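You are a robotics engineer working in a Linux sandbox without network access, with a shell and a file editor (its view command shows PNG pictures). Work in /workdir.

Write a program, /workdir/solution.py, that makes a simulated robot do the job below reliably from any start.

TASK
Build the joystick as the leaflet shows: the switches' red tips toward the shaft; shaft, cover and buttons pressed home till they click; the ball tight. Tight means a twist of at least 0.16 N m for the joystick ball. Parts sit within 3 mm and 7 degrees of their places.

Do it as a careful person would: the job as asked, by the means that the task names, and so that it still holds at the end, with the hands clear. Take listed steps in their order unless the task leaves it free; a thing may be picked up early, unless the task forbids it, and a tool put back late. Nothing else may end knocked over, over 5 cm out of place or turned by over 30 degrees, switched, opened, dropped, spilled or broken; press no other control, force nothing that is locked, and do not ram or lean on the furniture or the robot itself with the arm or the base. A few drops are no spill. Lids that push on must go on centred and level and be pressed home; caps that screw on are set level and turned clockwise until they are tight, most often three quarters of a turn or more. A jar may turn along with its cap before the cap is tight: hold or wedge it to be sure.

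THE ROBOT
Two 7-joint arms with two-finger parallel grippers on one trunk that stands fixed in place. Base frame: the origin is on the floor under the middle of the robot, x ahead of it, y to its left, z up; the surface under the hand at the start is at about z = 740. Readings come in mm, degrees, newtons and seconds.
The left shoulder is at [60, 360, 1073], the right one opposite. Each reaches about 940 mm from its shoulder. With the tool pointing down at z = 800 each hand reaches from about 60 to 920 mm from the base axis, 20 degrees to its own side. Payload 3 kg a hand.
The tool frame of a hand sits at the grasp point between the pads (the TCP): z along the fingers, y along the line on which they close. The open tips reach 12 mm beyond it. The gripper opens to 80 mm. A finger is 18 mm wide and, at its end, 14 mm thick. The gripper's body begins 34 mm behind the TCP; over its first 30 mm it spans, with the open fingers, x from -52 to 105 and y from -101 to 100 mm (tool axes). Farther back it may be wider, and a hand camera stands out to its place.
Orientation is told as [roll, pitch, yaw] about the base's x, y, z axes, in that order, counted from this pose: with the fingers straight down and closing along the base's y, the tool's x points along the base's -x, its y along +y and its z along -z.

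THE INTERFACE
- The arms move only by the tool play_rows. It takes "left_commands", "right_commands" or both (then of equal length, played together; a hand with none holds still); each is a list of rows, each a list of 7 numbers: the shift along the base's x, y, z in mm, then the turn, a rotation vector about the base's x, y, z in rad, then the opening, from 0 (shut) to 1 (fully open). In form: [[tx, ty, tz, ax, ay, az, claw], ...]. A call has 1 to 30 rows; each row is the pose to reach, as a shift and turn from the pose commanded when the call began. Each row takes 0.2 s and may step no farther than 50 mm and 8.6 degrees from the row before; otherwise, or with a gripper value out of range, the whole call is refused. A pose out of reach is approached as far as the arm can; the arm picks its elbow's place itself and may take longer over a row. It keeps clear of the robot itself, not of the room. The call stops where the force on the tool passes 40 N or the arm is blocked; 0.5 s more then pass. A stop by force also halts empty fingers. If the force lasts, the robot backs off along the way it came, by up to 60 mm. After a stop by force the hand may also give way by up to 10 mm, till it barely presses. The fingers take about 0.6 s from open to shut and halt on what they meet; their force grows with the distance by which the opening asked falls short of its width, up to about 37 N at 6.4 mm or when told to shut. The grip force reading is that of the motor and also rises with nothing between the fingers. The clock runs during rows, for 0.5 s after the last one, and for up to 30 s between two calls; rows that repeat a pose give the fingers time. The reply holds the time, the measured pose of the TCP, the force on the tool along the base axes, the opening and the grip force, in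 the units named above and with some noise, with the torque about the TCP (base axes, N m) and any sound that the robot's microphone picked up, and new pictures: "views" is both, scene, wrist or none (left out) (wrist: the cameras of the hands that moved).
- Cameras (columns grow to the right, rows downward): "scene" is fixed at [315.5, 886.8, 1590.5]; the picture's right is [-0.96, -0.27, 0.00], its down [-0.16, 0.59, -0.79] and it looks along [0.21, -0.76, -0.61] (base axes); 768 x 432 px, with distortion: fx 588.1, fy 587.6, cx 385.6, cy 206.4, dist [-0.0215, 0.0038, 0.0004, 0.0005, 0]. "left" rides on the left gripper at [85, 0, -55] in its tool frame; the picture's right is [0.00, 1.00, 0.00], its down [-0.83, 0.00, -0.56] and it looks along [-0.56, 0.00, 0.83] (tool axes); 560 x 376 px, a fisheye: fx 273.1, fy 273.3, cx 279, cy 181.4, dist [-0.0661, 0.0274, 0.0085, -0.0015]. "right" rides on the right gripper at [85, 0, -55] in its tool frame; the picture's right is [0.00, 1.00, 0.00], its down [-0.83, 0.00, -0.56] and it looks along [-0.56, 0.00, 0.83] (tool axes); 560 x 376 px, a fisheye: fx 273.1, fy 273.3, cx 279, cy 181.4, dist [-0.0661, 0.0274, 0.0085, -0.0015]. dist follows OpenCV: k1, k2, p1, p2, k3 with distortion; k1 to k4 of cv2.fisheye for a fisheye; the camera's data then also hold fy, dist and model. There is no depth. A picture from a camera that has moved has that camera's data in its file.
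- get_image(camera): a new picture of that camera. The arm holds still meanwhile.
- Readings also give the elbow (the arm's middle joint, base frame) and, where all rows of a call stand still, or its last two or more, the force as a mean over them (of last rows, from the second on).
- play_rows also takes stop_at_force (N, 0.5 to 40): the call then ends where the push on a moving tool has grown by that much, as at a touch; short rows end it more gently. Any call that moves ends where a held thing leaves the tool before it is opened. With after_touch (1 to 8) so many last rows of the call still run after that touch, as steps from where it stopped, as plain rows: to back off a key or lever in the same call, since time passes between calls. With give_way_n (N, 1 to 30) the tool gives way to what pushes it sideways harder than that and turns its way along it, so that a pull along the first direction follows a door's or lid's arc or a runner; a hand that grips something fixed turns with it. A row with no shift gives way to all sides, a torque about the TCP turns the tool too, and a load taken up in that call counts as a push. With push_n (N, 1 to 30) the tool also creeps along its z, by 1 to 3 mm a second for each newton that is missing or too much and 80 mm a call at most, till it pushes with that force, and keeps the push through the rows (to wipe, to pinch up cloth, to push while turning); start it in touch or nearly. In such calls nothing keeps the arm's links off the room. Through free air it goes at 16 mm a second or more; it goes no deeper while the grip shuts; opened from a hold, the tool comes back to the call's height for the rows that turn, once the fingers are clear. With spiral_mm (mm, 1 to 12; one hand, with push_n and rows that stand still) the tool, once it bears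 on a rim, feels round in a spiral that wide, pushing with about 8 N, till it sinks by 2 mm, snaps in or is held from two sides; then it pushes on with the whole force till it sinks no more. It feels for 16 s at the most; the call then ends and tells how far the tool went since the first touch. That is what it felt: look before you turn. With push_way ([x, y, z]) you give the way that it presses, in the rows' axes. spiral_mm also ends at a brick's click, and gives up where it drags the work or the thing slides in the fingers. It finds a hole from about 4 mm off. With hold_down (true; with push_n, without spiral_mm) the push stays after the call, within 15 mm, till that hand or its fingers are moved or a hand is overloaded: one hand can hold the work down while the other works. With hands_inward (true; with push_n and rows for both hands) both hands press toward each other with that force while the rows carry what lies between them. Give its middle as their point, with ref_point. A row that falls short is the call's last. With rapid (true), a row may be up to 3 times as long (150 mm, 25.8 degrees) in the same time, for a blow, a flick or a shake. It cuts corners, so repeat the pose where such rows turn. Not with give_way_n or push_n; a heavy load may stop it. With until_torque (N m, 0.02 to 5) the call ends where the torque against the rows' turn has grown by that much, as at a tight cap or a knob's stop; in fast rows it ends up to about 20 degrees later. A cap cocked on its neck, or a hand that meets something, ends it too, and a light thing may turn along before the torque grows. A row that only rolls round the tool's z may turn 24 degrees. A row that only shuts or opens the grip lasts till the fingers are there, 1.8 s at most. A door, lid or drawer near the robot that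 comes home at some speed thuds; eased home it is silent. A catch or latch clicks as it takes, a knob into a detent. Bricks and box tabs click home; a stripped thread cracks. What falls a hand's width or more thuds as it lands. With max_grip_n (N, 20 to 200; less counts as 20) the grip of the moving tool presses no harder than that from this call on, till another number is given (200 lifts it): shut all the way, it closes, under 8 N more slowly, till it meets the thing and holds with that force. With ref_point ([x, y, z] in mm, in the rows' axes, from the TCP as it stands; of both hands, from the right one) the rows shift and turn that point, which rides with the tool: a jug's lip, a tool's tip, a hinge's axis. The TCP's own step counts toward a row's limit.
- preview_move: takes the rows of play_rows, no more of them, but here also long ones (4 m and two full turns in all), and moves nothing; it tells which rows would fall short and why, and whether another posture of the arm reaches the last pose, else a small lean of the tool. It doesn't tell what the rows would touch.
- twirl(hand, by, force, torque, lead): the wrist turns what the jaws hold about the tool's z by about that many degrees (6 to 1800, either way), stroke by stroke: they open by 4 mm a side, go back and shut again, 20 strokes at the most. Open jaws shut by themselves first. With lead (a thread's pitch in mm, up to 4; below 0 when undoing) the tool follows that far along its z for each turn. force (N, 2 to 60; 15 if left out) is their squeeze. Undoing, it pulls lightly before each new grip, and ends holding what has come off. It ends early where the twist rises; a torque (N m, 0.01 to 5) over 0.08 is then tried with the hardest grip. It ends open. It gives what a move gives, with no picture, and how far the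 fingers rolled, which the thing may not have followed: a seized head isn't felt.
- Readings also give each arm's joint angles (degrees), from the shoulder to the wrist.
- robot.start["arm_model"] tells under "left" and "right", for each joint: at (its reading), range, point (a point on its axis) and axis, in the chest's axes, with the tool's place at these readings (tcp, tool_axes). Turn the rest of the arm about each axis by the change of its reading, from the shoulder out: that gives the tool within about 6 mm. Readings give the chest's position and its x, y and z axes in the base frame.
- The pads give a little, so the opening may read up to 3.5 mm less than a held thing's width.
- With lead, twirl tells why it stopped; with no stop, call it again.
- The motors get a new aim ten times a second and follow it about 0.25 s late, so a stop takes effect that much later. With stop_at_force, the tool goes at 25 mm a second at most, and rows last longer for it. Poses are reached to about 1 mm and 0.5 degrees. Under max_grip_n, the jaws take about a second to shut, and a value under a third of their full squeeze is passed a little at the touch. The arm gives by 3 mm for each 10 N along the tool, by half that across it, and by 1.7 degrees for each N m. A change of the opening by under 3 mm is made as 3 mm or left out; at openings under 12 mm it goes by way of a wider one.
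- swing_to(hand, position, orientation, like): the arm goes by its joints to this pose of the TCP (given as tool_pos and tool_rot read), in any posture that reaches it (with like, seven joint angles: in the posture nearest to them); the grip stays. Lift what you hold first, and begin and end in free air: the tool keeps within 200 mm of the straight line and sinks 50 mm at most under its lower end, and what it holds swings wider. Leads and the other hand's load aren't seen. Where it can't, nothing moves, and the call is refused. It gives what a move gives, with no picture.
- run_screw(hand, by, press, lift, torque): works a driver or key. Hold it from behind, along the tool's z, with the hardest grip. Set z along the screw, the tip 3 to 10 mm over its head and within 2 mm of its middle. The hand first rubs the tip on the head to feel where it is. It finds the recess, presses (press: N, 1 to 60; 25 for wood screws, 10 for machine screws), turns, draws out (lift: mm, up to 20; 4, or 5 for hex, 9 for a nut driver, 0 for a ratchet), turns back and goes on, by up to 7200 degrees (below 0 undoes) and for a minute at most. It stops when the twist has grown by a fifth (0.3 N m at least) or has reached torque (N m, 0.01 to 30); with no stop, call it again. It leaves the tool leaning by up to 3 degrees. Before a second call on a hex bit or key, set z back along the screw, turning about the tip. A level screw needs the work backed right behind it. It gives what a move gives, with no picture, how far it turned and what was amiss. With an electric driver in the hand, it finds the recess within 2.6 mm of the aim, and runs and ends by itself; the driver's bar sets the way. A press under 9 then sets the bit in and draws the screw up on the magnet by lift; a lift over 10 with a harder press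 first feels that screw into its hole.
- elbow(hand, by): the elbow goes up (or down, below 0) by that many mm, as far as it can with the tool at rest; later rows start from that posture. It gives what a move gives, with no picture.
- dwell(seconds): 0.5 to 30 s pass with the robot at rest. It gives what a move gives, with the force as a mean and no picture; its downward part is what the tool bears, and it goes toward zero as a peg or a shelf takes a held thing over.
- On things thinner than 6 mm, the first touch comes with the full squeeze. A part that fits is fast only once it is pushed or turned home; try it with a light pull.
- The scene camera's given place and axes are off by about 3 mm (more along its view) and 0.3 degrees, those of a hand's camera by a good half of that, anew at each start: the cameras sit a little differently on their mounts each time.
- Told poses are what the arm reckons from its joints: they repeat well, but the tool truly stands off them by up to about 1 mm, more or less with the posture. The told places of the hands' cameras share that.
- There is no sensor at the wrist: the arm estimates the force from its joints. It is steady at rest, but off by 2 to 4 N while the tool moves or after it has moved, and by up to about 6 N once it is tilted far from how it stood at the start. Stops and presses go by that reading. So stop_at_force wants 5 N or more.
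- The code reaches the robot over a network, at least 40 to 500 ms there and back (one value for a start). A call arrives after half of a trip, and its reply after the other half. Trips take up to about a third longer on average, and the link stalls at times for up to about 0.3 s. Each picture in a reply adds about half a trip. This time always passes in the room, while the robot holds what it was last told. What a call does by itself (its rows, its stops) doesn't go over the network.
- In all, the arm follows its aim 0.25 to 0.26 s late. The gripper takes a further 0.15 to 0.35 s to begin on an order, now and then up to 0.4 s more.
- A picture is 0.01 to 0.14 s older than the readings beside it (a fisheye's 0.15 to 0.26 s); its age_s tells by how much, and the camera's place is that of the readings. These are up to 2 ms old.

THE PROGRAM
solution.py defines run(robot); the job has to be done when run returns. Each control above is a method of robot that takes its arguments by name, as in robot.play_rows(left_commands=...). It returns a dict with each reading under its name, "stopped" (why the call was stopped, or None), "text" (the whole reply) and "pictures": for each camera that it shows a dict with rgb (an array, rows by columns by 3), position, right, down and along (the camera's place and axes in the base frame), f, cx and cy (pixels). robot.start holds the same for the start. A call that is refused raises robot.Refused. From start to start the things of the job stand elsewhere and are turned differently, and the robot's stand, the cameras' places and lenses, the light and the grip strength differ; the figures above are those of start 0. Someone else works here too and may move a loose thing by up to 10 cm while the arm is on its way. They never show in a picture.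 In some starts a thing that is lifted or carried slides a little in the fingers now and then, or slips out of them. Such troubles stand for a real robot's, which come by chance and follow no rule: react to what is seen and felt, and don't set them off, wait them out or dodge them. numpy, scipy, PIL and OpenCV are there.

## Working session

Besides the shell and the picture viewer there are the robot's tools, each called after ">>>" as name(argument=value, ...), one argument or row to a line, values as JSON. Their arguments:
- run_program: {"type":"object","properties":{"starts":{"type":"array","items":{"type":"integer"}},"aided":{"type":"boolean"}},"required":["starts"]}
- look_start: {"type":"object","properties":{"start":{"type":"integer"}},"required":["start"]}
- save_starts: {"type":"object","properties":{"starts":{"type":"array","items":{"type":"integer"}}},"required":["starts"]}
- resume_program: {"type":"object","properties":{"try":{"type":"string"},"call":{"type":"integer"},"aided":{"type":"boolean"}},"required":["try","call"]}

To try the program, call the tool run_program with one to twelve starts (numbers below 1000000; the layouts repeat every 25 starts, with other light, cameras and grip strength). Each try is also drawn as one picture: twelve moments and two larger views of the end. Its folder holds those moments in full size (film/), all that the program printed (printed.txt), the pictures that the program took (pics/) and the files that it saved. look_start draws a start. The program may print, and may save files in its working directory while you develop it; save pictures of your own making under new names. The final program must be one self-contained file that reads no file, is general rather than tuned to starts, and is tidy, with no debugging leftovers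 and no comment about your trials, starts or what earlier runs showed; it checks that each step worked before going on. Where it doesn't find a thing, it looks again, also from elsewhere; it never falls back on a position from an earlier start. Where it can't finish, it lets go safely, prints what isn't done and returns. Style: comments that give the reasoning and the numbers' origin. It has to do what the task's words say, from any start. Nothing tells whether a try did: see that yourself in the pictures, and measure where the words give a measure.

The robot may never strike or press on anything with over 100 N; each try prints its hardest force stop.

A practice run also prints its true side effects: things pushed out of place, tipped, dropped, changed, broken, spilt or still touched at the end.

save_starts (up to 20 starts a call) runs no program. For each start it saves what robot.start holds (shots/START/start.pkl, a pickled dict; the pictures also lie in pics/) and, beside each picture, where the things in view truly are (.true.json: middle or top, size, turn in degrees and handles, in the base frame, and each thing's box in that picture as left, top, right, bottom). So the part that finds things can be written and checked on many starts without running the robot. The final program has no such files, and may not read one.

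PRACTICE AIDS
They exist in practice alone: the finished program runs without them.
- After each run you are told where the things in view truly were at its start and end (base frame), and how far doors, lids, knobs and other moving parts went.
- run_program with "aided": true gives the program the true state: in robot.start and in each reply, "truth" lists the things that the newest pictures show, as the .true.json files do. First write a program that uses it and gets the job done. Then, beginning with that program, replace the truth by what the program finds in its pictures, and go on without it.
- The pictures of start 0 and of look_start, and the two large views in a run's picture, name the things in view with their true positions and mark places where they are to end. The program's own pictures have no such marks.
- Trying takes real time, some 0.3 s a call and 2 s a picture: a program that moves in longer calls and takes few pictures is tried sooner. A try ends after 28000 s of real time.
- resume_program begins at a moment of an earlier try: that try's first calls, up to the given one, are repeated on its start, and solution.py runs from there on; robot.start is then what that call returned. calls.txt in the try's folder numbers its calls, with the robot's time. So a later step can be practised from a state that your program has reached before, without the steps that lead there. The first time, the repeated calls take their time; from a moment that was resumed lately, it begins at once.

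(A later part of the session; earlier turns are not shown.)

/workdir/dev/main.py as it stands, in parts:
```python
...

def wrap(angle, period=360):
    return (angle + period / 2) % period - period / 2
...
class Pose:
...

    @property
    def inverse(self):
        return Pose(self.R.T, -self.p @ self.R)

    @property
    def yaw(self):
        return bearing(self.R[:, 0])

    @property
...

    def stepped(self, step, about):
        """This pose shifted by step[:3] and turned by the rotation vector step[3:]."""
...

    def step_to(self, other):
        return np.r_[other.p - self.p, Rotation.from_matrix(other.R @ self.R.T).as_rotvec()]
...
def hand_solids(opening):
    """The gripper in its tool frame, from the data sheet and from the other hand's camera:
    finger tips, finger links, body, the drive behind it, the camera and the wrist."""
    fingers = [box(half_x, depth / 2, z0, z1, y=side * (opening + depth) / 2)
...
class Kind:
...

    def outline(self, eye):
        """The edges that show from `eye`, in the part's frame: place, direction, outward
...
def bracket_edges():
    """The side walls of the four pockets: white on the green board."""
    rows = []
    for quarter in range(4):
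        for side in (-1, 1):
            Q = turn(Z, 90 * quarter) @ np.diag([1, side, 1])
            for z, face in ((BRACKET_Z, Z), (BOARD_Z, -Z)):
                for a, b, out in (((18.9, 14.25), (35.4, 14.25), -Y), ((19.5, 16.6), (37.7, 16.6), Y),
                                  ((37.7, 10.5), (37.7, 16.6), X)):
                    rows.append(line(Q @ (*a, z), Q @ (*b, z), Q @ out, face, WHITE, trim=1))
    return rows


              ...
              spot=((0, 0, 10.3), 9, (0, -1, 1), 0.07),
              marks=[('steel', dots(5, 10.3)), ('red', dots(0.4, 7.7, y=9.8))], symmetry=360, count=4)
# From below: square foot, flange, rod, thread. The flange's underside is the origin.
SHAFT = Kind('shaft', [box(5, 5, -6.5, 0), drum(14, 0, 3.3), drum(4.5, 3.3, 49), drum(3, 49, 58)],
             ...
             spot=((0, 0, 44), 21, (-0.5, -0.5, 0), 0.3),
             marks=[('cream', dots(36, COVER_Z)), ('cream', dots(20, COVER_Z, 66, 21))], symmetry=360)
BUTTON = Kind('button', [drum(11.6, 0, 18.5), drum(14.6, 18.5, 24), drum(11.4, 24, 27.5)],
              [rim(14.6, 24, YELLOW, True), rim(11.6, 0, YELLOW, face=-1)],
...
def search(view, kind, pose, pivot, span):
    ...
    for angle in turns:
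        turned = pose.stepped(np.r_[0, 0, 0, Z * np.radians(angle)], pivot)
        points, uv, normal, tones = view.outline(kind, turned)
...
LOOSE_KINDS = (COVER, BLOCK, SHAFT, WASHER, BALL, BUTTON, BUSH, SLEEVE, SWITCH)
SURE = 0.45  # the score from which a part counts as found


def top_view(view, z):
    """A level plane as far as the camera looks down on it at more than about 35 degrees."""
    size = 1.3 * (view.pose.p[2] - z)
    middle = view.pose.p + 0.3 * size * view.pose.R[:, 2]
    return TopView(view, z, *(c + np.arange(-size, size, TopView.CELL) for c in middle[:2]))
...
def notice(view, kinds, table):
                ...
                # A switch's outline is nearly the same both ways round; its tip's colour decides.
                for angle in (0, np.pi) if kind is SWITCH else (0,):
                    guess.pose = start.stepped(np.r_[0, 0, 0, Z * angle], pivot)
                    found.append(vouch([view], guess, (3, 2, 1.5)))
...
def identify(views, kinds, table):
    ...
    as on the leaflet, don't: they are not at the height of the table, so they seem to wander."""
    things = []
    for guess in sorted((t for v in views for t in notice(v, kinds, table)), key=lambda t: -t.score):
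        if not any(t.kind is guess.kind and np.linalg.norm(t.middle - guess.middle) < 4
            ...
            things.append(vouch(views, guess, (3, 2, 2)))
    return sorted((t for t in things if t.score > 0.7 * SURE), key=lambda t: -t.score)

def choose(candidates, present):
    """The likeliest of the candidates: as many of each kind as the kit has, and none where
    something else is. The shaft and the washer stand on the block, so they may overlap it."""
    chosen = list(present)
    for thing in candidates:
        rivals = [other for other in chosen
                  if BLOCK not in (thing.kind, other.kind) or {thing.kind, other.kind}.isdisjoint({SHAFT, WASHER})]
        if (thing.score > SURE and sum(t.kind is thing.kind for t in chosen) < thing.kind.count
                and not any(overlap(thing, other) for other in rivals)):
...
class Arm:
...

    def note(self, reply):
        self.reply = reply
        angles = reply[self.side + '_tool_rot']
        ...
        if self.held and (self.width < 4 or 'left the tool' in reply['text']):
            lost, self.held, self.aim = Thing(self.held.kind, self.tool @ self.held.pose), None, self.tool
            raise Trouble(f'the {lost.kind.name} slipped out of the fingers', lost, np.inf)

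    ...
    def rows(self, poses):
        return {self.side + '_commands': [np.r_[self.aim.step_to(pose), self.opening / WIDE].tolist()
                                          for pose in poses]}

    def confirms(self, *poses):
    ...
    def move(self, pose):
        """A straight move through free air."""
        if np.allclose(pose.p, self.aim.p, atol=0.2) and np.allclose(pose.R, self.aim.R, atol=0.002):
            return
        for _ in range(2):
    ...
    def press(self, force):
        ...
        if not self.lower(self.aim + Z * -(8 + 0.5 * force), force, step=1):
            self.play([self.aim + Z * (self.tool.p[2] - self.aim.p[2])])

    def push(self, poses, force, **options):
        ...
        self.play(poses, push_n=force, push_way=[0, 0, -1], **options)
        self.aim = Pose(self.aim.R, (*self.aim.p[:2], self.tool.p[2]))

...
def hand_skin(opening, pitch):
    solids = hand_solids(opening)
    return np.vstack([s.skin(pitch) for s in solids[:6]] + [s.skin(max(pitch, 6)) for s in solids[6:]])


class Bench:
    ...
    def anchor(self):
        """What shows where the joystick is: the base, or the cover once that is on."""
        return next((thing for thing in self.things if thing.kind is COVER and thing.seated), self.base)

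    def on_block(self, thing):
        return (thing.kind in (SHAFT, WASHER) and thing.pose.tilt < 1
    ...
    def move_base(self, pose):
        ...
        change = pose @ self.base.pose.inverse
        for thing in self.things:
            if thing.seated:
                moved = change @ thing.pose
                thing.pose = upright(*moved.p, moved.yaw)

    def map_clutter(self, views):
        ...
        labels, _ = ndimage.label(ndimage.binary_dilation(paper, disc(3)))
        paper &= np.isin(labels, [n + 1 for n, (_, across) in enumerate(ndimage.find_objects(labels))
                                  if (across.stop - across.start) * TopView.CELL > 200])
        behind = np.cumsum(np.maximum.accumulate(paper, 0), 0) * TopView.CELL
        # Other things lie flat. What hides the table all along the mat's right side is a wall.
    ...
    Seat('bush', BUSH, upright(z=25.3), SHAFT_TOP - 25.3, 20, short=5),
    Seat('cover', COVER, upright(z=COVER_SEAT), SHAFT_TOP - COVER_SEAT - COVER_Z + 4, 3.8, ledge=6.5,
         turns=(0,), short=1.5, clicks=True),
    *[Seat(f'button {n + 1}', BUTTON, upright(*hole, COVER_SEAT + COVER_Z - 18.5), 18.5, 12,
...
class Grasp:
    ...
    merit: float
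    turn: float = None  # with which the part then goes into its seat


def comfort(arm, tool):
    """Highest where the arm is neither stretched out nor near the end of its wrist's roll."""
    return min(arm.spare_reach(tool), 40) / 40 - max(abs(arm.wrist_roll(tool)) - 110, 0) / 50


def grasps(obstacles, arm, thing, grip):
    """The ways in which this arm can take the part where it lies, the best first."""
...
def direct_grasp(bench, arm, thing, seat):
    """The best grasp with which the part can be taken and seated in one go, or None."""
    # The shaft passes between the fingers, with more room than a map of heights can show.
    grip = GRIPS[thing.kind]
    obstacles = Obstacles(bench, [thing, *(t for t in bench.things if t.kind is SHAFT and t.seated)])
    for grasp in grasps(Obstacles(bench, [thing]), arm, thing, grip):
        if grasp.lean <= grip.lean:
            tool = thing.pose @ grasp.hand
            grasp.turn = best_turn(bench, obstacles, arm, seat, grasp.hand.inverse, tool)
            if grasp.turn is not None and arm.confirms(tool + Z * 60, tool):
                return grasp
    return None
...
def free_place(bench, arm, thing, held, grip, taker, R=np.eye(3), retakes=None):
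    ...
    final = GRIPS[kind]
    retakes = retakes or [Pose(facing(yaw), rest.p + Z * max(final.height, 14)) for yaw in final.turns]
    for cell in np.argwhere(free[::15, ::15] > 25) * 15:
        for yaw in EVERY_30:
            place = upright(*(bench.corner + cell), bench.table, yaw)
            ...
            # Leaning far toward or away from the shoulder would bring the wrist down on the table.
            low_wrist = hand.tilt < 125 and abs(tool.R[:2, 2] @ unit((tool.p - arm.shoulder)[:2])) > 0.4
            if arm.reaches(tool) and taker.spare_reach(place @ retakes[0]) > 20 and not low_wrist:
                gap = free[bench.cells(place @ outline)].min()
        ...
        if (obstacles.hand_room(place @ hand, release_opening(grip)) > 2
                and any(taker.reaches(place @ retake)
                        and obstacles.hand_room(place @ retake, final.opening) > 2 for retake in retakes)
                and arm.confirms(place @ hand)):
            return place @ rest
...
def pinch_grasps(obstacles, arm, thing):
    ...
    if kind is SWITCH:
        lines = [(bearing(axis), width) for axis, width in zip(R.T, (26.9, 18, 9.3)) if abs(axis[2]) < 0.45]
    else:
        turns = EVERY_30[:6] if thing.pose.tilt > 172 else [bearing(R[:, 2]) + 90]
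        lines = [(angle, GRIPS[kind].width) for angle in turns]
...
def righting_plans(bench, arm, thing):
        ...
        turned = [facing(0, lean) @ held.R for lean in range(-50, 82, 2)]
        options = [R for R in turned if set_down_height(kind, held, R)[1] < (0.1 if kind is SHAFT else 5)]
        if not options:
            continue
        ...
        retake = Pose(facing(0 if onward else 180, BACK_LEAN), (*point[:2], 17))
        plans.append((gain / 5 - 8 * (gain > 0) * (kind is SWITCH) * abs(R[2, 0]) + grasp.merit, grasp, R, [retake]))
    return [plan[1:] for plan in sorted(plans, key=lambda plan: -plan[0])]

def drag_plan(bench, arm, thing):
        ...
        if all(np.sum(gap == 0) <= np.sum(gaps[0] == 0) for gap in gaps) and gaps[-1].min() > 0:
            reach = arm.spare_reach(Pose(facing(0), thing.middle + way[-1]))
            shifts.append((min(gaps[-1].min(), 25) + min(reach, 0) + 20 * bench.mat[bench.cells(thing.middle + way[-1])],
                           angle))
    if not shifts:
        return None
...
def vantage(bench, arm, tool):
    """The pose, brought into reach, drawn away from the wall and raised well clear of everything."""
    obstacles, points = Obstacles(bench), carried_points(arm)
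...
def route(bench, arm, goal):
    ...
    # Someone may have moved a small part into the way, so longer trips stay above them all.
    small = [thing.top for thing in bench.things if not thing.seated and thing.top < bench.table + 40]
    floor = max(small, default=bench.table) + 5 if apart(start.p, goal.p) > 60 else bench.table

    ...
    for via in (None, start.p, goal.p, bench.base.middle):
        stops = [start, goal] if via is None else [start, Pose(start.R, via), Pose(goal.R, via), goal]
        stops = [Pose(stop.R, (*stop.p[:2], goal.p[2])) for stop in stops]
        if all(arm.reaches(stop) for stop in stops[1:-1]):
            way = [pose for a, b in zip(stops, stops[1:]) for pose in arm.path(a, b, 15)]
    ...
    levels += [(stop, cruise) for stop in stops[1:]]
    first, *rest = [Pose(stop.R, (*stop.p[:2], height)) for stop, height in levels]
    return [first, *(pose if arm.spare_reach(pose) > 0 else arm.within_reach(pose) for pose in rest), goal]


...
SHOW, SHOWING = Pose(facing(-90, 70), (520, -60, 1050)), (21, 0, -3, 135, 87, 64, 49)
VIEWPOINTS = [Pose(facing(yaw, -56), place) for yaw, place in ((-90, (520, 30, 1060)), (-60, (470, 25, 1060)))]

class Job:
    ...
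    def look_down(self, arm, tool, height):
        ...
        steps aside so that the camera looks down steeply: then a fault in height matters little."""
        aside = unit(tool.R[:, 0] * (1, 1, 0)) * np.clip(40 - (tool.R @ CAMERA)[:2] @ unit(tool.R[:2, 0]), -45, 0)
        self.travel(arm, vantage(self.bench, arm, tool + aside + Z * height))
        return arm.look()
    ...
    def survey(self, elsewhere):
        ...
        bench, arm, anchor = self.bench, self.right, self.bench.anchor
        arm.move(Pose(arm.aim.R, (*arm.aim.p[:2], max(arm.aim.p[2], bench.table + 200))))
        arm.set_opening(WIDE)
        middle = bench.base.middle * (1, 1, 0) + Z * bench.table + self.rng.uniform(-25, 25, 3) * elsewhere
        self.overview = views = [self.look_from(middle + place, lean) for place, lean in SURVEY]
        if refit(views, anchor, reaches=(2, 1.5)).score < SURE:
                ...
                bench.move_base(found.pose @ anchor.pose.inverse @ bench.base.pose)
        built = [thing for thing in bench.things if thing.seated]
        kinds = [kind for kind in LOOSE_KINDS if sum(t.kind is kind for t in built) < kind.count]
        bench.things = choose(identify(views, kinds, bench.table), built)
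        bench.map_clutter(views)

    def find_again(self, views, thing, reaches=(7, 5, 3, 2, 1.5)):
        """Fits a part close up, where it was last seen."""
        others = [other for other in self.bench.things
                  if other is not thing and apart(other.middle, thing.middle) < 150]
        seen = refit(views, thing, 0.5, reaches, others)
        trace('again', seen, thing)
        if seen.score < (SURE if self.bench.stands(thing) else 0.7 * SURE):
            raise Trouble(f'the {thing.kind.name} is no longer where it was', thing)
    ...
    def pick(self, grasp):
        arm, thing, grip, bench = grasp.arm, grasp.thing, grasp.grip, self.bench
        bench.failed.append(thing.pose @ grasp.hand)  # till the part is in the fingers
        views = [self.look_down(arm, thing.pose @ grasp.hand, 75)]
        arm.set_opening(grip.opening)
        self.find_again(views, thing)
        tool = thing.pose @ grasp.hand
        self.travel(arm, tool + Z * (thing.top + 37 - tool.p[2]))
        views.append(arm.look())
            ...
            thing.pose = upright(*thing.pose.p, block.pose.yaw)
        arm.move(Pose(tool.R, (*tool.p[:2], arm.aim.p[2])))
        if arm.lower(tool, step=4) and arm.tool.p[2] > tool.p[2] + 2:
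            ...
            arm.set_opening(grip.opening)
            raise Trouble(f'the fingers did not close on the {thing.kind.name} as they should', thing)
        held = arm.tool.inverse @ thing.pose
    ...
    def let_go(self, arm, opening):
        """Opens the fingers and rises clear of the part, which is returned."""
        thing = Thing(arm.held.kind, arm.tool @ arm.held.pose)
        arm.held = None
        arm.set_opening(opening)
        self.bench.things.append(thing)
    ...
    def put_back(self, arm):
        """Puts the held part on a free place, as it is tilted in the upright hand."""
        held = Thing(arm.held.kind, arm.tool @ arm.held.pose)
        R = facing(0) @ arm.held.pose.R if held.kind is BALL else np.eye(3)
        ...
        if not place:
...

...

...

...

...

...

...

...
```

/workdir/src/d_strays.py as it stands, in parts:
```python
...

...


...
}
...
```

```bash
cd /workdir; cp -r src src_033pre; python3 - <<'E'
import sys; sys.path.insert(0,'dev')
from sub import *
S='/workdir/src/d_strays.py'
# geometry
sub(A,'''    def step_to(self, other):''','''    def turned(self, axis, angle, about):
        return self.stepped(np.r_[0, 0, 0, np.radians(angle) * axis], about)

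    def step_to(self, other):''')
sub(A,'''def wrap(angle''','''def lattice(*ranges):
    return np.array(list(product(*ranges)))


def wrap(angle''')
sub(A,'''    """The gripper in its tool frame, from the data sheet and from the other hand's camera:
    finger tips, finger links, body, the drive behind it, the camera and the wrist."""''','''    """The gripper in its tool frame, from the data sheet and from the other hand's camera:
    six solids for the fingers, then the body, the drive behind it, the camera and the wrist."""''')
# parts
sub(B,'''    rows = []
    for quarter in range(4):
        for side in (-1, 1):
            Q = turn(Z, 90 * quarter) @ np.diag([1, side, 1])
            for z, face in ((BRACKET_Z, Z), (BOARD_Z, -Z)):
                for a, b, out in (((18.9, 14.25), (35.4, 14.25), -Y), ((19.5, 16.6), (37.7, 16.6), Y),
                                  ((37.7, 10.5), (37.7, 16.6), X)):
                    rows.append(line(Q @ (*a, z), Q @ (*b, z), Q @ out, face, WHITE, trim=1))
    return rows
''','''    rows = []
    for quarter, side, (z, face) in product(range(4), (-1, 1), ((BRACKET_Z, Z), (BOARD_Z, -Z))):
        Q = turn(Z, 90 * quarter) @ np.diag([1, side, 1])
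        for a, b, out in (((18.9, 14.25), (35.4, 14.25), -Y), ((19.5, 16.6), (37.7, 16.6), Y),
                          ((37.7, 10.5), (37.7, 16.6), X)):
            rows.append(line(Q @ (*a, z), Q @ (*b, z), Q @ out, face, WHITE, trim=1))
    return rows
''')
sub(B,'''              marks=[('steel', dots(5, 10.3)), ('red', dots(0.4, 7.7, y=9.8))], symmetry=360, count=4)''','''              marks=[('steel', dots(5, 10.3)), ('red', dots(0.4, 7.7, y=9.8))],
              symmetry=360, count=4)''')
sub(B,'''('cream', dots(20, COVER_Z, 66, 21))], symmetry=360)''','''('cream', dots(20, COVER_Z, 66, 21))],
             symmetry=360)''')
sub(B,'''    def outline(self, eye):''','''    @property
    def round(self):
        return not self.symmetry

    def outline(self, eye):''') if 0 else None
# vision
sub(C,"turned = pose.stepped(np.r_[0, 0, 0, Z * np.radians(angle)], pivot)","turned = pose.turned(Z, angle, pivot)")
# finding
sub(D,'''                for angle in (0, np.pi) if kind is SWITCH else (0,):
                    guess.pose = start.stepped(np.r_[0, 0, 0, Z * angle], pivot)''','''                for angle in (0, 180) if kind is SWITCH else (0,):
                    guess.pose = start.turned(Z, angle, pivot)''')
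sub(D,'''    things = []
    for guess in sorted((t for v in views for t in notice(v, kinds, table)), key=lambda t: -t.score):''','''    things = []
    for guess in best_first(thing for view in views for thing in notice(view, kinds, table)):''')
sub(D,'''    return sorted((t for t in things if t.score > 0.7 * SURE), key=lambda t: -t.score)''','''    return best_first(thing for thing in things if thing.score > LIKELY)''')
sub(D,'''SURE = 0.45  # the score from which a part counts as found
''','''SURE = 0.45  # the score from which a part counts as found
LIKELY = 0.7 * SURE  # enough where the part is expected, but partly hidden or in shade


def best_first(things):
    return sorted(things, key=lambda thing: -thing.score)
''')
sub(D,'''    something else is. The shaft and the washer stand on the block, so they may overlap it."""
    chosen = list(present)
    for thing in candidates:
        rivals = [other for other in chosen
                  if BLOCK not in (thing.kind, other.kind) or {thing.kind, other.kind}.isdisjoint({SHAFT, WASHER})]
''','''    something else is. The shaft and the washer stand on the block, so they may overlap it."""
    chosen = list(present)
    for thing in candidates:
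        rivals = [other for other in chosen
                  if {thing.kind, other.kind} not in ({BLOCK, SHAFT}, {BLOCK, WASHER})]
''')
# strays
between(S,'STRAYS = {','RINGS = ','''STRAYS = {
    SWITCH: Stray(('grey', 'black', 'red'),
                  all_round(SWITCH,
                            [frame(14, 7.9, 0, ANY, True, face=-1), corners(14, 7.9, 0, 10.3),
                             frame(4, 1.7, 3, RED, y=9.6, face=-1, trim=0.8)],
                            marks=[('sooty', dots(5, -1)), ('red', dots(0.4, 2.3, y=9.8))]),
                  ((0, 0), (180, 0), (90, 0), (-90, 0), (0, 90), (0, -90))),
    SHAFT: Stray(('grey', 'cream'),
                 all_round(SHAFT, [rim(14, 0, ANY, True, face=-1), rim(3, 58)],
                           flanks=[(4.5, 5, 17, ANY)]),
                 ((0, 0), (0, 90), (0, 102), (0, 110), (0, 118))),
    BUSH: Stray(('red',), BUSH, ((0, 0), (0, 90))),
    # The cover is too wide to fall over, but it may lie with one side on something.
    COVER: Stray(('brown',), COVER, tuple(product((0, -18, 18), repeat=2))),
    BUTTON: Stray(('yellow',),
                  all_round(BUTTON, [rim(14.6, 18.5, YELLOW, True, face=-1),
                                     rim(11.4, 27, YELLOW)]),
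                  ((0, 0), (0, 81), (0, 180))),
    WASHER: Stray(('black',), WASHER, ((0, 0),)),
    SLEEVE: Stray(('blue',), SLEEVE, ((0, 0), (0, 90))),
    BALL: Stray(('blue',), BALL, ((0, 0),)),
}
''')
sub(S,'''def corners(half_x, half_y, z0, z1, tone=ANY, y=0):
    """The four upright edges of a box."""
    return np.vstack([line((s * half_x, y + t * half_y, z0), (s * half_x, y + t * half_y, z1),
                           s * X, t * Y, tone, True, 0.8) for s in (-1, 1) for t in (-1, 1)])


def all_round(kind, edges=(), flanks=(), marks=()):
''','''def corners(half_x, half_y, z0, z1):
    """The four upright edges of a box."""
    return np.vstack([line((s * half_x, t * half_y, z0), (s * half_x, t * half_y, z1),
                           s * X, t * Y, ANY, True, 0.8) for s in (-1, 1) for t in (-1, 1)])


def all_round(kind, edges=(), flanks=(), marks=()):
    """A part's model with more edges, flanks and marks."""
''')
sub(S,'''        mask = cv2.morphologyEx(mask, cv2.MORPH_OPEN, disc(round(2 * px_per_mm)))  # no print or lines
''','''        # What is thinner than 4 mm is print, or a line on the mat.
        mask = cv2.morphologyEx(mask, cv2.MORPH_OPEN, disc(round(2 * px_per_mm)))
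''')
sub(S,'''    size = int(2 * radius / cell) | 1
    peaks = (merit > 0.1) & (merit == ndimage.maximum_filter(merit, (size, size, 2 * grid.shape[2])))
    peaks &= (bench.clutter[bench.cells(grid)] < 40) & (grid[..., 1] > bench.wall)  # nor the leaflet
''','''    size = int(2 * radius / cell) | 1
    peaks = merit == ndimage.maximum_filter(merit, (size, size, 2 * grid.shape[2]))
    # The pictures on the leaflet, the one tall piece of clutter, have the parts' colours too.
    peaks &= (merit > 0.1) & (bench.clutter[bench.cells(grid)] < 40) & (grid[..., 1] > bench.wall)
''')
between(S,'def recognise(','def ball_axis','''def best_lean(views, model, merit, pose, spot, sizes):
    """A fallen part may lean on something. A climb over small turns and shifts finds out."""
    shifts = 1.5 * lattice(*[(-1, 0, 1)] * 3)
    for size in sizes:
        options = [best_shift(views, model, pose.turned(axis, size, pose @ spot), shifts)
                   for axis in (X, Y, Z, -X, -Y, -Z)]
        merit, pose = max([(merit, pose), *options], key=lambda option: option[0])
    return pose


def ways_round(views, switch, others):
    """A switch's outline is nearly the same whichever way round it is; its colours decide."""
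    pose = switch.pose
    for seen in [switch] + [fit(views, switch.kind, pose.turned(axis, 180, pose @ (0, 0, 5.15)),
                                (2, 2, 2), (5, 5, 5), (2, 1.5), others) for axis in pose.R.T]:
        yield Thing(seen.kind, seen.pose, seen.score * colour_match(views, seen, others))


def recognise(views, kind, place, others):
    """The part as it lies about this place, whichever way up, from close views."""
    _, model, rests = STRAYS[kind]
    spot = np.array(kind.spot[0]) if kind in (SHAFT, COVER) else kind.middle
    # The cover's shaded sides have nearly the colour of its collar, so its place is rougher.
    shifts = (lattice(range(-12, 13, 3), range(-12, 13, 3), range(-6, 7, 3)) if kind is COVER
              else lattice(range(-6, 7, 2), range(-6, 7, 2), range(-9, 4, 3)))
    step = {SHAFT: 4, COVER: 8}.get(kind, 15)  # a turn that moves the part's far end by some 3 mm
    turns = [turn(Z, yaw) @ turn(X, x) @ turn(Y, y) for x, y in rests
             for yaw in np.arange(0, 360 if kind.symmetry or y % 180 else 1, step)]
    tried = sorted((best_shift(views, model, Pose(R, place - R @ spot), shifts) for R in turns),
                   key=lambda option: -option[0])
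    twist, found = (0, 0, 0) if kind is BALL else (15, 15, 15 * bool(kind.symmetry)), []
    for merit, pose in tried[:12]:
        if kind is not BALL:
            pose = best_lean(views, model, merit, pose, spot, (0.8 * step, 0.8 * step, 0.4 * step))
        thing = fit(views, model, pose, (6, 6, 6), twist, (6, 4, 3, 2, 1.5), others, pose.R)
        found += ways_round(views, thing, others) if kind is SWITCH else [thing]
    return replace(best_first(found)[0], kind=kind)


''')
sub(S,'''    darkness = np.zeros(len(n))
''','''    darkness = np.zeros(len(n))  # of the middle of each place, against a ring round it
''')
sub(S,'''def ball_pose(middle, axis):
''','''def ball_middle(pose):
    return pose @ (Z * BALL.sphere[1])


def ball_pose(middle, axis):
''')
# arm
sub(E,'''            lost, self.held, self.aim = Thing(self.held.kind, self.tool @ self.held.pose), None, self.tool
''','''            lost, self.held, self.aim = self.load, None, self.tool
''')
sub(E,'''    def note(self, reply):
''','''    @property
    def load(self):
        """The part in the fingers, as it is in the room."""
        return Thing(self.held.kind, self.tool @ self.held.pose)

    def note(self, reply):
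        """Takes in a reply of the robot's, and notices if the fingers have lost their part."""
''')
sub(E,'''        return {self.side + '_commands': [np.r_[self.aim.step_to(pose), self.opening / WIDE].tolist()
                                          for pose in poses]}
''','''        rows = [np.r_[self.aim.step_to(pose), self.opening / WIDE].tolist() for pose in poses]
        return {self.side + '_commands': rows}
''')
sub(E,'''        if np.allclose(pose.p, self.aim.p, atol=0.2) and np.allclose(pose.R, self.aim.R, atol=0.002):
''','''        if abs(pose.p - self.aim.p).max() < 0.2 and abs(pose.R - self.aim.R).max() < 0.002:
''')
# bench
sub(F,'''    solids = hand_solids(opening)
    return np.vstack([s.skin(pitch) for s in solids[:6]] + [s.skin(max(pitch, 6)) for s in solids[6:]])
''','''    """Points on the hand; the fingers' are finer than the rest."""
    return np.vstack([solid.skin(pitch if n < 6 else max(pitch, 6))
                      for n, solid in enumerate(hand_solids(opening))])
''')
sub(F,'''        return next((thing for thing in self.things if thing.kind is COVER and thing.seated), self.base)
''','''        return next((thing for thing in self.built if thing.kind is COVER), self.base)
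''')
sub(F,'''    @property
    def anchor(self):''','''    @property
    def built(self):
        return [thing for thing in self.things if thing.seated]

    @property
    def anchor(self):''')
sub(F,'''        for thing in self.things:
            if thing.seated:
                moved = change @ thing.pose
                thing.pose = upright(*moved.p, moved.yaw)
''','''        for thing in self.built:
            moved = change @ thing.pose
            thing.pose = upright(*moved.p, moved.yaw)
''')
sub(F,'''        paper &= np.isin(labels, [n + 1 for n, (_, across) in enumerate(ndimage.find_objects(labels))
                                  if (across.stop - across.start) * TopView.CELL > 200])
''','''        widths = [TopView.CELL * (y.stop - y.start) for _, y in ndimage.find_objects(labels)]
        paper &= np.isin(labels, [n + 1 for n, width in enumerate(widths) if width > 200])
''')
# planning
sub(G,'''    Seat('cover', COVER, upright(z=COVER_SEAT), SHAFT_TOP - COVER_SEAT - COVER_Z + 4, 3.8, ledge=6.5,
         turns=(0,), short=1.5, clicks=True),''','''    Seat('cover', COVER, upright(z=COVER_SEAT), SHAFT_TOP - COVER_SEAT - COVER_Z + 4, 3.8,
         ledge=6.5, turns=(0,), short=1.5, clicks=True),''')
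sub(G,'''    obstacles = Obstacles(bench, [thing, *(t for t in bench.things if t.kind is SHAFT and t.seated)])''','''    obstacles = Obstacles(bench, [thing, *(t for t in bench.built if t.kind is SHAFT)])''')
sub(G,'''    # The shaft passes between the fingers, with more room than a map of heights can show.
    grip = GRIPS[thing.kind]
''','''    grip = GRIPS[thing.kind]
    # The shaft passes between the fingers, with more room than a map of heights can show.
''')
sub(G,'''    retakes = retakes or [Pose(facing(yaw), rest.p + Z * max(final.height, 14)) for yaw in final.turns]
''','''    retakes = retakes or [Pose(facing(yaw), rest.p + Z * max(final.height, 14))
                          for yaw in final.turns]
''')
sub(G,'''            low_wrist = hand.tilt < 125 and abs(tool.R[:2, 2] @ unit((tool.p - arm.shoulder)[:2])) > 0.4
''','''            outward = unit((tool.p - arm.shoulder)[:2])
            low_wrist = hand.tilt < 125 and abs(tool.R[:2, 2] @ outward) > 0.4
''')
sub(G,'''                and any(taker.reaches(place @ retake)
                        and obstacles.hand_room(place @ retake, final.opening) > 2 for retake in retakes)
''','''                and any(taker.reaches(tool) and obstacles.hand_room(tool, final.opening) > 2
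                        for tool in (place @ retake for retake in retakes))
''')
sub(G,'''        lines = [(bearing(axis), width) for axis, width in zip(R.T, (26.9, 18, 9.3)) if abs(axis[2]) < 0.45]
''','''        lines = [(bearing(axis), width) for axis, width in zip(R.T, (26.9, 18, 9.3))
                 if abs(axis[2]) < 0.45]
''')
sub(G,'''        options = [R for R in turned if set_down_height(kind, held, R)[1] < (0.1 if kind is SHAFT else 5)]
''','''        drop = 0.1 if kind is SHAFT else 5  # the most that the part may fall when it is let go
        options = [R for R in turned if set_down_height(kind, held, R)[1] < drop]
''')
sub(G,'''        plans.append((gain / 5 - 8 * (gain > 0) * (kind is SWITCH) * abs(R[2, 0]) + grasp.merit, grasp, R, [retake]))
''','''        on_end = abs(R[2, 0]) if gain and kind is SWITCH else 0  # it is less steady so
        plans.append((gain / 5 - 8 * on_end + grasp.merit, grasp, R, [retake]))
''')
sub(G,'''            reach = arm.spare_reach(Pose(facing(0), thing.middle + way[-1]))
            shifts.append((min(gaps[-1].min(), 25) + min(reach, 0) + 20 * bench.mat[bench.cells(thing.middle + way[-1])],
                           angle))
''','''            end = thing.middle + way[-1]
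            reach, on_mat = arm.spare_reach(Pose(facing(0), end)), bench.mat[bench.cells(end)]
            shifts.append((min(gaps[-1].min(), 25) + min(reach, 0) + 20 * on_mat, angle))
''')
sub(G,'''    """The pose, brought into reach, drawn away from the wall and raised well clear of everything."""''','''    """The pose, brought into reach, drawn off the wall and raised well clear of everything."""''')
sub(G,'''    small = [thing.top for thing in bench.things if not thing.seated and thing.top < bench.table + 40]
''','''    small = [t.top for t in bench.things if not t.seated and t.top < bench.table + 40]
''')
sub(G,'''        stops = [start, goal] if via is None else [start, Pose(start.R, via), Pose(goal.R, via), goal]
        stops = [Pose(stop.R, (*stop.p[:2], goal.p[2])) for stop in stops]
''','''        turning = [] if via is None else [Pose(start.R, via), Pose(goal.R, via)]
        stops = [stop.at_height(goal.p[2]) for stop in (start, *turning, goal)]
''')
sub(G,'''    first, *rest = [Pose(stop.R, (*stop.p[:2], height)) for stop, height in levels]
    return [first, *(pose if arm.spare_reach(pose) > 0 else arm.within_reach(pose) for pose in rest), goal]
''','''    first, *rest = [stop.at_height(height) for stop, height in levels]
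    rest = [pose if arm.spare_reach(pose) > 0 else arm.within_reach(pose) for pose in rest]
    return [first, *rest, goal]
''')
sub(A,'''    def stepped(self''','''    def at_height(self, z):
        return Pose(self.R, (*self.p[:2], z))

    def stepped(self''')
sub(E,"self.aim = Pose(self.aim.R, (*self.aim.p[:2], self.tool.p[2]))","self.aim = self.aim.at_height(self.tool.p[2])")
sub(E,"self.play([self.aim + Z * (self.tool.p[2] - self.aim.p[2])])","self.play([self.aim.at_height(self.tool.p[2])])")
# job
sub(H,'''VIEWPOINTS = [Pose(facing(yaw, -56), place) for yaw, place in ((-90, (520, 30, 1060)), (-60, (470, 25, 1060)))]''','''VIEWPOINTS = [Pose(facing(-90, -56), (520, 30, 1060)), Pose(facing(-60, -56), (470, 25, 1060))]''')
sub(H,'''        aside = unit(tool.R[:, 0] * (1, 1, 0)) * np.clip(40 - (tool.R @ CAMERA)[:2] @ unit(tool.R[:2, 0]), -45, 0)
''','''        toward_camera = unit(tool.R[:, 0] * (1, 1, 0))
        aside = toward_camera * np.clip(40 - (tool.R @ CAMERA) @ toward_camera, -45, 0)
''')
sub(H,'''        arm.move(Pose(arm.aim.R, (*arm.aim.p[:2], max(arm.aim.p[2], bench.table + 200))))
''','''        arm.move(arm.aim.at_height(max(arm.aim.p[2], bench.table + 200)))
''')
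sub(H,'''        middle = bench.base.middle * (1, 1, 0) + Z * bench.table + self.rng.uniform(-25, 25, 3) * elsewhere
''','''        middle = (*bench.base.middle[:2], bench.table) + self.rng.uniform(-25, 25, 3) * elsewhere
''')
sub(H,'''        built = [thing for thing in bench.things if thing.seated]
        kinds = [kind for kind in LOOSE_KINDS if sum(t.kind is kind for t in built) < kind.count]
        bench.things = choose(identify(views, kinds, bench.table), built)
''','''        bench.things = bench.built
        kinds = [kind for kind in LOOSE_KINDS if bench.missing(kind)]
        bench.things = choose(identify(views, kinds, bench.table), bench.things)
''')
sub(H,"(SURE if self.bench.stands(thing) else 0.7 * SURE)","(SURE if self.bench.stands(thing) else LIKELY)")
sub(H,"if seen.score < 0.7 * SURE:","if seen.score < LIKELY:")
sub(H,"return seen.score > 0.7 * SURE and","return seen.score > LIKELY and")
sub(H,"arm.move(Pose(tool.R, (*tool.p[:2], arm.aim.p[2])))","arm.move(tool.at_height(arm.aim.p[2]))")
sub(H,"self.travel(arm, tool + Z * (thing.top + 37 - tool.p[2]))","self.travel(arm, tool.at_height(thing.top + 37))")
sub(H,"f'the fingers did not close on the {thing.kind.name} as they should', thing)","f'the fingers did not close squarely on the {thing.kind.name}', thing)")
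sub(H,'''        thing = Thing(arm.held.kind, arm.tool @ arm.held.pose)
        arm.held = None
''','''        thing, arm.held = arm.load, None
''')
sub(H,'''        held = Thing(arm.held.kind, arm.tool @ arm.held.pose)
        R = facing(0) @ arm.held.pose.R if held.kind is BALL else np.eye(3)
        place = free_place(self.bench, arm, held, arm.held.pose, Grip(0, round(arm.width), 0), self.right, R)
        if not place:
            raise Trouble(f'there is no room to put the {held.kind.name} down')
''','''        held, grip = arm.held, Grip(0, round(arm.width), 0)
        R = facing(0) @ held.pose.R if held.kind is BALL else np.eye(3)
        place = free_place(self.bench, arm, arm.load, held.pose, grip, self.right, R)
        if not place:
            raise Trouble(f'there is no room to put the {held.kind.name} down')
''')
sub(H,'''                ways = ((grasp, thing.pose @ grasp.hand) for grasp in grasps(obstacles, arm, thing, grip))
                yield from islice((grasp for grasp, tool in ways if arm.confirms(tool + Z * 60, tool)), 3)
''','''                ways = grasps(obstacles, arm, thing, grip)
                yield from islice((grasp for grasp in ways if grasp.confirmed()), 3)
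''')
sub(G,'''    turn: float = None  # with which the part then goes into its seat
''','''    turn: float = None  # with which the part then goes into its seat

    @property
    def tool(self):
        return self.thing.pose @ self.hand

    def confirmed(self):
        return self.arm.confirms(self.tool + Z * 60, self.tool)
''')
sub(G,'''            tool = thing.pose @ grasp.hand
            grasp.turn = best_turn(bench, obstacles, arm, seat, grasp.hand.inverse, tool)
            if grasp.turn is not None and arm.confirms(tool + Z * 60, tool):
''','''            grasp.turn = best_turn(bench, obstacles, arm, seat, grasp.hand.inverse, grasp.tool)
            if grasp.turn is not None and grasp.confirmed():
''')
sub(H,"if arm.confirms(thing.pose @ plan[0].hand))","if arm.confirms(plan[0].tool))")
sub(H,'''            place = free_place(self.bench, grasp.arm, thing, grasp.hand.inverse, grasp.grip, self.right,
                               R, retakes)
''','''            place = free_place(self.bench, grasp.arm, thing, grasp.hand.inverse, grasp.grip,
                               self.right, R, retakes)
''')
sub(H,'''        bench.failed.append(thing.pose @ grasp.hand)  # till the part is in the fingers
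        views = [self.look_down(arm, thing.pose @ grasp.hand, 75)]
''','''        bench.failed.append(grasp.tool)  # till the part is in the fingers
        views = [self.look_down(arm, grasp.tool, 75)]
''')
sub(H,'''        tool = thing.pose @ grasp.hand
        self.travel(arm, tool.at_height(thing.top + 37))
''','''        self.travel(arm, grasp.tool.at_height(thing.top + 37))
''')
sub(H,'''        tool = thing.pose @ grasp.hand
        for block''','''        tool = grasp.tool
        for block''')
sub(H,'''            if thing.fallen:
                return any(pinch_grasps(Obstacles(self.bench, [thing, *without]), self.right, thing))
''','''            if thing.fallen:
                obstacles = Obstacles(self.bench, [thing, *without])
                return any(pinch_grasps(obstacles, self.right, thing))
''')
sub(H,'''        near = sorted((other for other in self.bench.things if other is not thing and not other.seated
                       and other.kind not in (BLOCK, SHAFT) and apart(other.middle, thing.middle) < 200),
                      key=lambda other: apart(other.middle, thing.middle))
        return any(can_take(other) and self.fetch(other) for other in near)
''','''        # The block would shed what stands on it, and the shaft hardly stands anywhere else.
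        return any(can_take(other) and self.fetch(other) for other in self.bench.near(thing, 200)
                   if not other.seated and other.kind not in (BLOCK, SHAFT))
''')
sub(F,'''    def on_block(self, thing):''','''    def near(self, thing, radius):
        """The other things within this radius, the nearest first."""
        def distance(other):
            return apart(other.middle, thing.middle)
        return sorted((t for t in self.things if t is not thing and distance(t) < radius),
                      key=distance)

    def on_block(self, thing):''')
sub(H,'''        others = [other for other in self.bench.things
                  if other is not thing and apart(other.middle, thing.middle) < 150]
        seen = refit(views, thing, 0.5, reaches, others)
''','''        seen = refit(views, thing, 0.5, reaches, self.bench.near(thing, 150))
''')
sub(H,"thing.pose = thing.pose.stepped(np.r_[0, 0, 0, thing.pose.R[:, 0] * np.pi], thing.middle)","thing.pose = thing.pose.turned(thing.pose.R[:, 0], 180, thing.middle)")
sub(H,"middle = thing.pose @ (Z * BALL.sphere[1])\n","middle = ball_middle(thing.pose)\n")
sub(H,"ball_pose(thing.pose @ (Z * BALL.sphere[1]), expected","ball_pose(ball_middle(thing.pose), expected")
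sub(H,'''        ball = Thing(BALL, SHOW @ arm.held.pose)
        middle = fit(views, BALL, ball.pose, (4, 4, 4), (0, 0, 0)).pose @ (Z * BALL.sphere[1])
''','''        shown = SHOW @ arm.held.pose
        middle = ball_middle(fit(views, BALL, shown, (4, 4, 4), (0, 0, 0)).pose)
''')
sub(H,"ball_pose(ball.pose @ (Z * BALL.sphere[1]), axis)","ball_pose(ball_middle(shown), axis)")
sub(H,'''"""Picks up a ball that seems to stand and looks for its hole. Returns it as it then lies."""''','''"""Picks up a ball that seems to stand, to look for its hole. Returns it as it then lies."""''')
sub(H,'''        self.ball_fell |= bool(trouble.suspect) and trouble.suspect.kind is BALL and trouble.radius > 50
''','''        if trouble.suspect and trouble.suspect.kind is BALL and trouble.radius == np.inf:
            self.ball_fell = True
''')
sub(H,"others = [t for t in bench.things if t.seated and t not in (anchor, bench.base)]","others = [thing for thing in bench.built if thing not in (anchor, bench.base)]")
sub(H,"others = [other for other in self.bench.things if other.seated and other is not thing]","others = [other for other in self.bench.built if other is not thing]")
sub(H,'''                arm.move(Pose(pose.R, (*arm.aim.p[:2], arm.tool.p[2] + rise)))
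            arm.move(Pose(pose.R, (*pose.p[:2], arm.aim.p[2])))
''','''                arm.move(Pose(pose.R, arm.aim.p).at_height(arm.tool.p[2] + rise))
            arm.move(pose.at_height(arm.aim.p[2]))
''')
sub(H,"arm.lower(arm.aim + Z * (home.p[2] - 3 - arm.aim.p[2]), step=2)","arm.lower(arm.aim.at_height(home.p[2] - 3), step=2)")
sub(H,'''        step = np.r_[0, 0, 0, Z * np.radians(-3 if arm.wrist_roll(home) > 0 else 3)]
        for n in range(1, 33):
            pose = home.stepped(n * step, self.bench.base.pose.p)
            arm.push([Pose(pose.R, (*pose.p[:2], arm.aim.p[2]))] * 2, 6)
''','''        way = -Z if arm.wrist_roll(home) > 0 else Z
        for angle in range(3, 97, 3):
            pose = home.turned(way, angle, self.bench.base.pose.p)
            arm.push([pose.at_height(arm.aim.p[2])] * 2, 6)
''')
sub(H,"arm.push([arm.aim.stepped(np.r_[0, 0, 0, -Z * np.radians(2)], arm.aim.p)] * 2, 10)","arm.push([arm.aim.turned(-Z, 2, arm.aim.p)] * 2, 10)")
sub(H,"trace('note', 'twist %.2f %.2f %d' % (twisted - reading(), twisted - slack, _))","trace('note', 'twist %.2f %.2f' % (twisted - reading(), twisted - slack))")
sub(H,"arm.move(Pose(arm.aim.R, (*arm.aim.p[:2], tool(seat.entry + 10).p[2])))","arm.move(arm.aim.at_height(tool(seat.entry + 10).p[2]))")
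sub(H,"arm.lower(Pose(arm.aim.R, (*arm.aim.p[:2], self.bench.table)))","arm.lower(arm.aim.at_height(self.bench.table))")
sub(H,'''    def install(self, seat):
        self.persist(seat.name, self.insert, seat)

''','')
sub(H,"            self.install(seat)\n","            self.persist(seat.name, self.insert, seat)\n")
sub(H,'''        arm, bench = self.right, self.bench
        if seat in self.done:
            return
''','''        """Takes a part, puts it into its seat, makes it fast, and checks it."""
        arm, bench = self.right, self.bench
        if seat in self.done:
            return
''')
# tail
sub(T,'''_install = Job.install
def _install2(self, seat):
    print(''','''_install = Job.persist
def _install2(self, name, step, *args):
    if not args: return _install(self, name, step)
    seat = args[0]
    print(''')
sub(T,'''    _install(self, seat)
Job.install = _install2''','''    _install(self, name, step, seat)
Job.persist = _install2''')
E
dev/build.sh; awk 'length>100 {print FILENAME":"FNR": "length": "$0}' src/*.py | cut -c1-190; python3 -c "import sys; sys.path.insert(0,'dev'); import main"; grep -n "install" dev/*.py | grep -v "^dev/tail"; cat dev/exp.py
```

```text
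src/h_job.py:234: 104:                 trace('fetch', grasp.arm.side, thing, grasp.lean, grasp.grip.width, place.p, place.tilt)
dev/gallery.py:7:    for seat in SEATS[:n]: job.install(seat)
_POS = [[518.2, -429.0, 1051.7],[415.6, -486.3, 1077.9],[594.2, -350.2, 1008.3],[414.5, -435.8, 985.5],[404.8, -458.0, 1078.1],[351.9, -383.0, 1072.4],[462.5, -350.3, 1075.5],[482.5, -393.1, 1047.3],[366.7, -432.6, 1063.0],[526.2, -298.0, 1086.5],[375.9, -388.1, 1010.5],[485.8, -477.3, 990.3],[489.4, -354.2, 1025.8],[404.1, -464.5, 1023.1],[529.1, -300.8, 1053.5],[561.1, -377.8, 988.8],[485.5, -400.8, 1083.3],[458.5, -280.9, 986.3],[499.2, -413.3, 1056.7],[540.5, -326.1, 990.7],[465.8, -414.0, 1081.2],[403.5, -366.9, 1049.5],[543.4, -416.9, 1012.5],[459.6, -516.8, 991.4],[423.1, -368.6, 978.9]]
_NAMES = {SWITCH: 'micro switch', BUSH: 'centring bush', WASHER: 'dust washer', SLEEVE: 'shaft sleeve', SHAFT: 'joystick shaft', COVER: 'joystick cover', BUTTON: 'fire button', BALL: 'joystick ball'}
def _which(robot): return int(np.argmin(np.linalg.norm(np.array(_POS) - robot.start['right_tool_pos'], axis=1)))
def _truth(kind, near=None):
    ts = [(t['centre'], t['tilt'], t['yaw']) for t in _state['truth'] if t['name'] == _NAMES[kind]]
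    return ts if near is None or not ts else min(ts, key=lambda t: apart(t[0], near))
_examine = Job.examine
def _examine2(self, kind, place):
    t = _examine(self, kind, place); print('  TRUTH', _truth(kind, place), 'is', _s(t) if t else None); return t
Job.examine = _examine2
def _take(job, kind):
    def go():
        job.tuck_elbow()
        for _ in range(2):
            things = sorted(job.bench.loose(kind), key=lambda t: apart(t.middle, job.right.shoulder))
            g = next((g for g in job.ways_to_take(things[0]) if g.arm is job.right), None)
            if g: job.pick(g); return g
            job.fetch(things[0])
    return job.persist('take', go)
def _drop(job, kind, lean, height=3):
    print('== drop', kind.name, lean, '#%d' % job.robot.n)
    g = _take(job, kind); arm = job.right
    R = facing(0, lean) @ arm.held.pose.R
    place = free_place(job.bench, arm, Thing(kind, arm.tool @ arm.held.pose), arm.held.pose, g.grip, arm, R)
    job.travel(arm, place @ arm.held.pose.inverse + Z * height)
    lost = Thing(kind, arm.tool @ arm.held.pose); arm.held = None; arm.set_opening(arm.width + 25)
    first = [Trouble('drop', lost, np.inf)]
    def step():
        if first: raise first.pop()
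    job.persist('drop', step)
    job.tuck_elbow(); job.look_from(job.bench.base.middle + (-150, 0, 330), 15)
    print('RESULT', kind.name, _truth(kind), [_s(t) for t in job.bench.loose(kind)])
def _show(job, kind):
    print('== show', kind.name, '#%d' % job.robot.n)
    _take(job, kind); i = len(_views); job.show_underside(); print('SHOWN', i, len(_views), _s(job.right.held.pose.p), job.right.held.pose.yaw, _truth(kind))
    _state.setdefault('saves', {})[('show', kind.name)] = (i, job.right.held.pose.R, job.right.held.pose.p, job.right.tool.R, job.right.tool.p)
    job.put_back(job.right)
def _drag(job, kind):
    print('== drag', kind.name, '#%d' % job.robot.n)
    t = job.bench.loose(kind)[0]; print('from', _s(t)); t = job.drag(t)
    if t: job.examine_again(t)
def _flat(job):
    print('== washer', '#%d' % job.robot.n)
    for _ in range(3):
        _take(job, WASHER); print('held', job.right.width, _s(job.right.held.pose.p)); job.put_back(job.right)
def _try(f, job, *a):
    try: f(job, *a)
    except Exception: print(traceback.format_exc()[-700:])
def _restore(robot, d, n):
    s = pickle.load(open(f'/workdir/runs/{d}/views.pkl', 'rb'))[1][n]
    K = {k.name: k for k in (*LOOSE_KINDS, BASE)}
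    job = Job(robot); T = [Thing(K[k], Pose(R, p), 1, seated) for k, R, p, seated in s['things']]
    b = job.bench = Bench(T[0]); b.things = T; b.table = s['table']; b.corner = s['corner']; b.wall = s.get('wall', T[0].middle[1] - 410)
    b.clutter = np.kron(s['clutter'].astype(np.float32), np.ones((2, 2), np.float32)); b.mat = np.kron(s['mat'], np.ones((2, 2), bool))
    job.right.mount = Pose(*s['mount']); job.done = SEATS[:[x.name for x in SEATS].index(s['seat'])]
    for a in (job.left, job.right): a.opening = a.width
    return job
```

```bash
cd /workdir; python3 dev/g5.py m.png 0 3 6 9 12 15 18 21 24 27 30 33 2>&1 | tail -14; cat dev/summ.py
```

```text
0 button rank 0 truth tilt 0 yaw -93.0 | tilt 0 yaw 18 [-0.   0.8  1.1] s 0.58 2s
3 sleeve rank 0 truth tilt 18 yaw -2.0 | tilt 17 yaw 2 [-0.4  0.8  1.3] s 0.66 1s
6 switch rank 1 truth tilt 0 yaw -47.0 | tilt 1 yaw -48 [ 0.3 -0.1  1.2] s 0.70 2s
9 switch rank 0 truth tilt 22 yaw -162.0 | tilt 21 yaw -162 [0.3 0.1 1.8] s 0.64 2s
12 switch rank 0 truth tilt 0 yaw 52.0 | tilt 2 yaw 51 [-0.   1.1  1.8] s 0.66 2s
15 switch rank 0 truth tilt 180 yaw 71.0 | tilt 177 yaw 71 [ 0.7 -0.3  0.8] s 0.58 2s
18 shaft rank 0 truth tilt 102 yaw 12.0 | tilt 103 yaw -94 [-0.5 -0.8  0.4] s 0.53 4s
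21 bush rank 0 truth tilt 90 yaw 155.0 | tilt 90 yaw 163 [-0.5  0.2  1.1] s 0.69 1s
24 cover rank 0 truth tilt 10 yaw -99.0 | tilt 10 yaw -99 [-0.5 -0.4  0.9] s 0.76 7s
27 switch rank 0 truth tilt 0 yaw -129.0 | tilt 1 yaw -130 [-0.   0.6  2.5] s 0.65 3s
30 switch rank 0 truth tilt 0 yaw 157.0 | tilt 0 yaw 157 [ 0.6 -1.1  1.6] s 0.57 2s
33 button rank 2 truth tilt 0 yaw -159.0 | tilt 1 yaw -0 [ 1.2 -0.7  0.8] s 0.53 2s
"""compact summary of runs: per seat the number of touches, spirals, clicks, seated score, troubles"""
import sys,re
for d in sys.argv[1:]:
    out=[];cur=None
    for l in open(d+'/log.txt'):
        l=l.rstrip()
        if l.startswith('=='):
            w=l.split(); out.append('| '+w[1][:3]+(w[2] if w[2].isdigit() else ''))
        elif ' gap ' in l: out.append('%.0f'%float(l.split(',')[-1].strip(' ]')) if abs(float(l.split(',')[-1].strip(' ]')))>9 else '%.1f'%float(l.split(',')[-1].strip(' ]')))
        elif 'it sank' in l or 'spiral' in l: out.append('SP')
        elif ' pressed ' in l: out.append('p%s/%s'%(l.split(',')[-1].split(']')[0].strip()[:4],l.split()[-1]))
        elif ' seated ' in l: out.append('s'+re.search(r' s(\d\.\d\d)',l)[1].lstrip('0'))
        elif ' fetch ' in l: out.append('F'+l.split()[3][0]+l.split()[4][:3])
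        elif ' base ' in l and float(re.search(r' s(\d\.\d\d)',l)[1])<0.55: out.append('B'+re.search(r' s(\d\.\d\d)',l)[1][1:])
        elif ' twirl ' in l: out.append('tw'+re.search(r'rolled: ([-\d]+)',l)[1] if 'rolled' in l else l)
        elif re.match(r' \d+ v\d+ note',l): out.append('['+l.split('note',1)[1].strip()[:60]+']')
        elif l.startswith(('   #',' ')) or l.startswith(('The joy','clock','SKIP')): continue
        else: out.append('<<'+l[:int(90)]+'>>')
    print(d[5:],' '.join(out))
```

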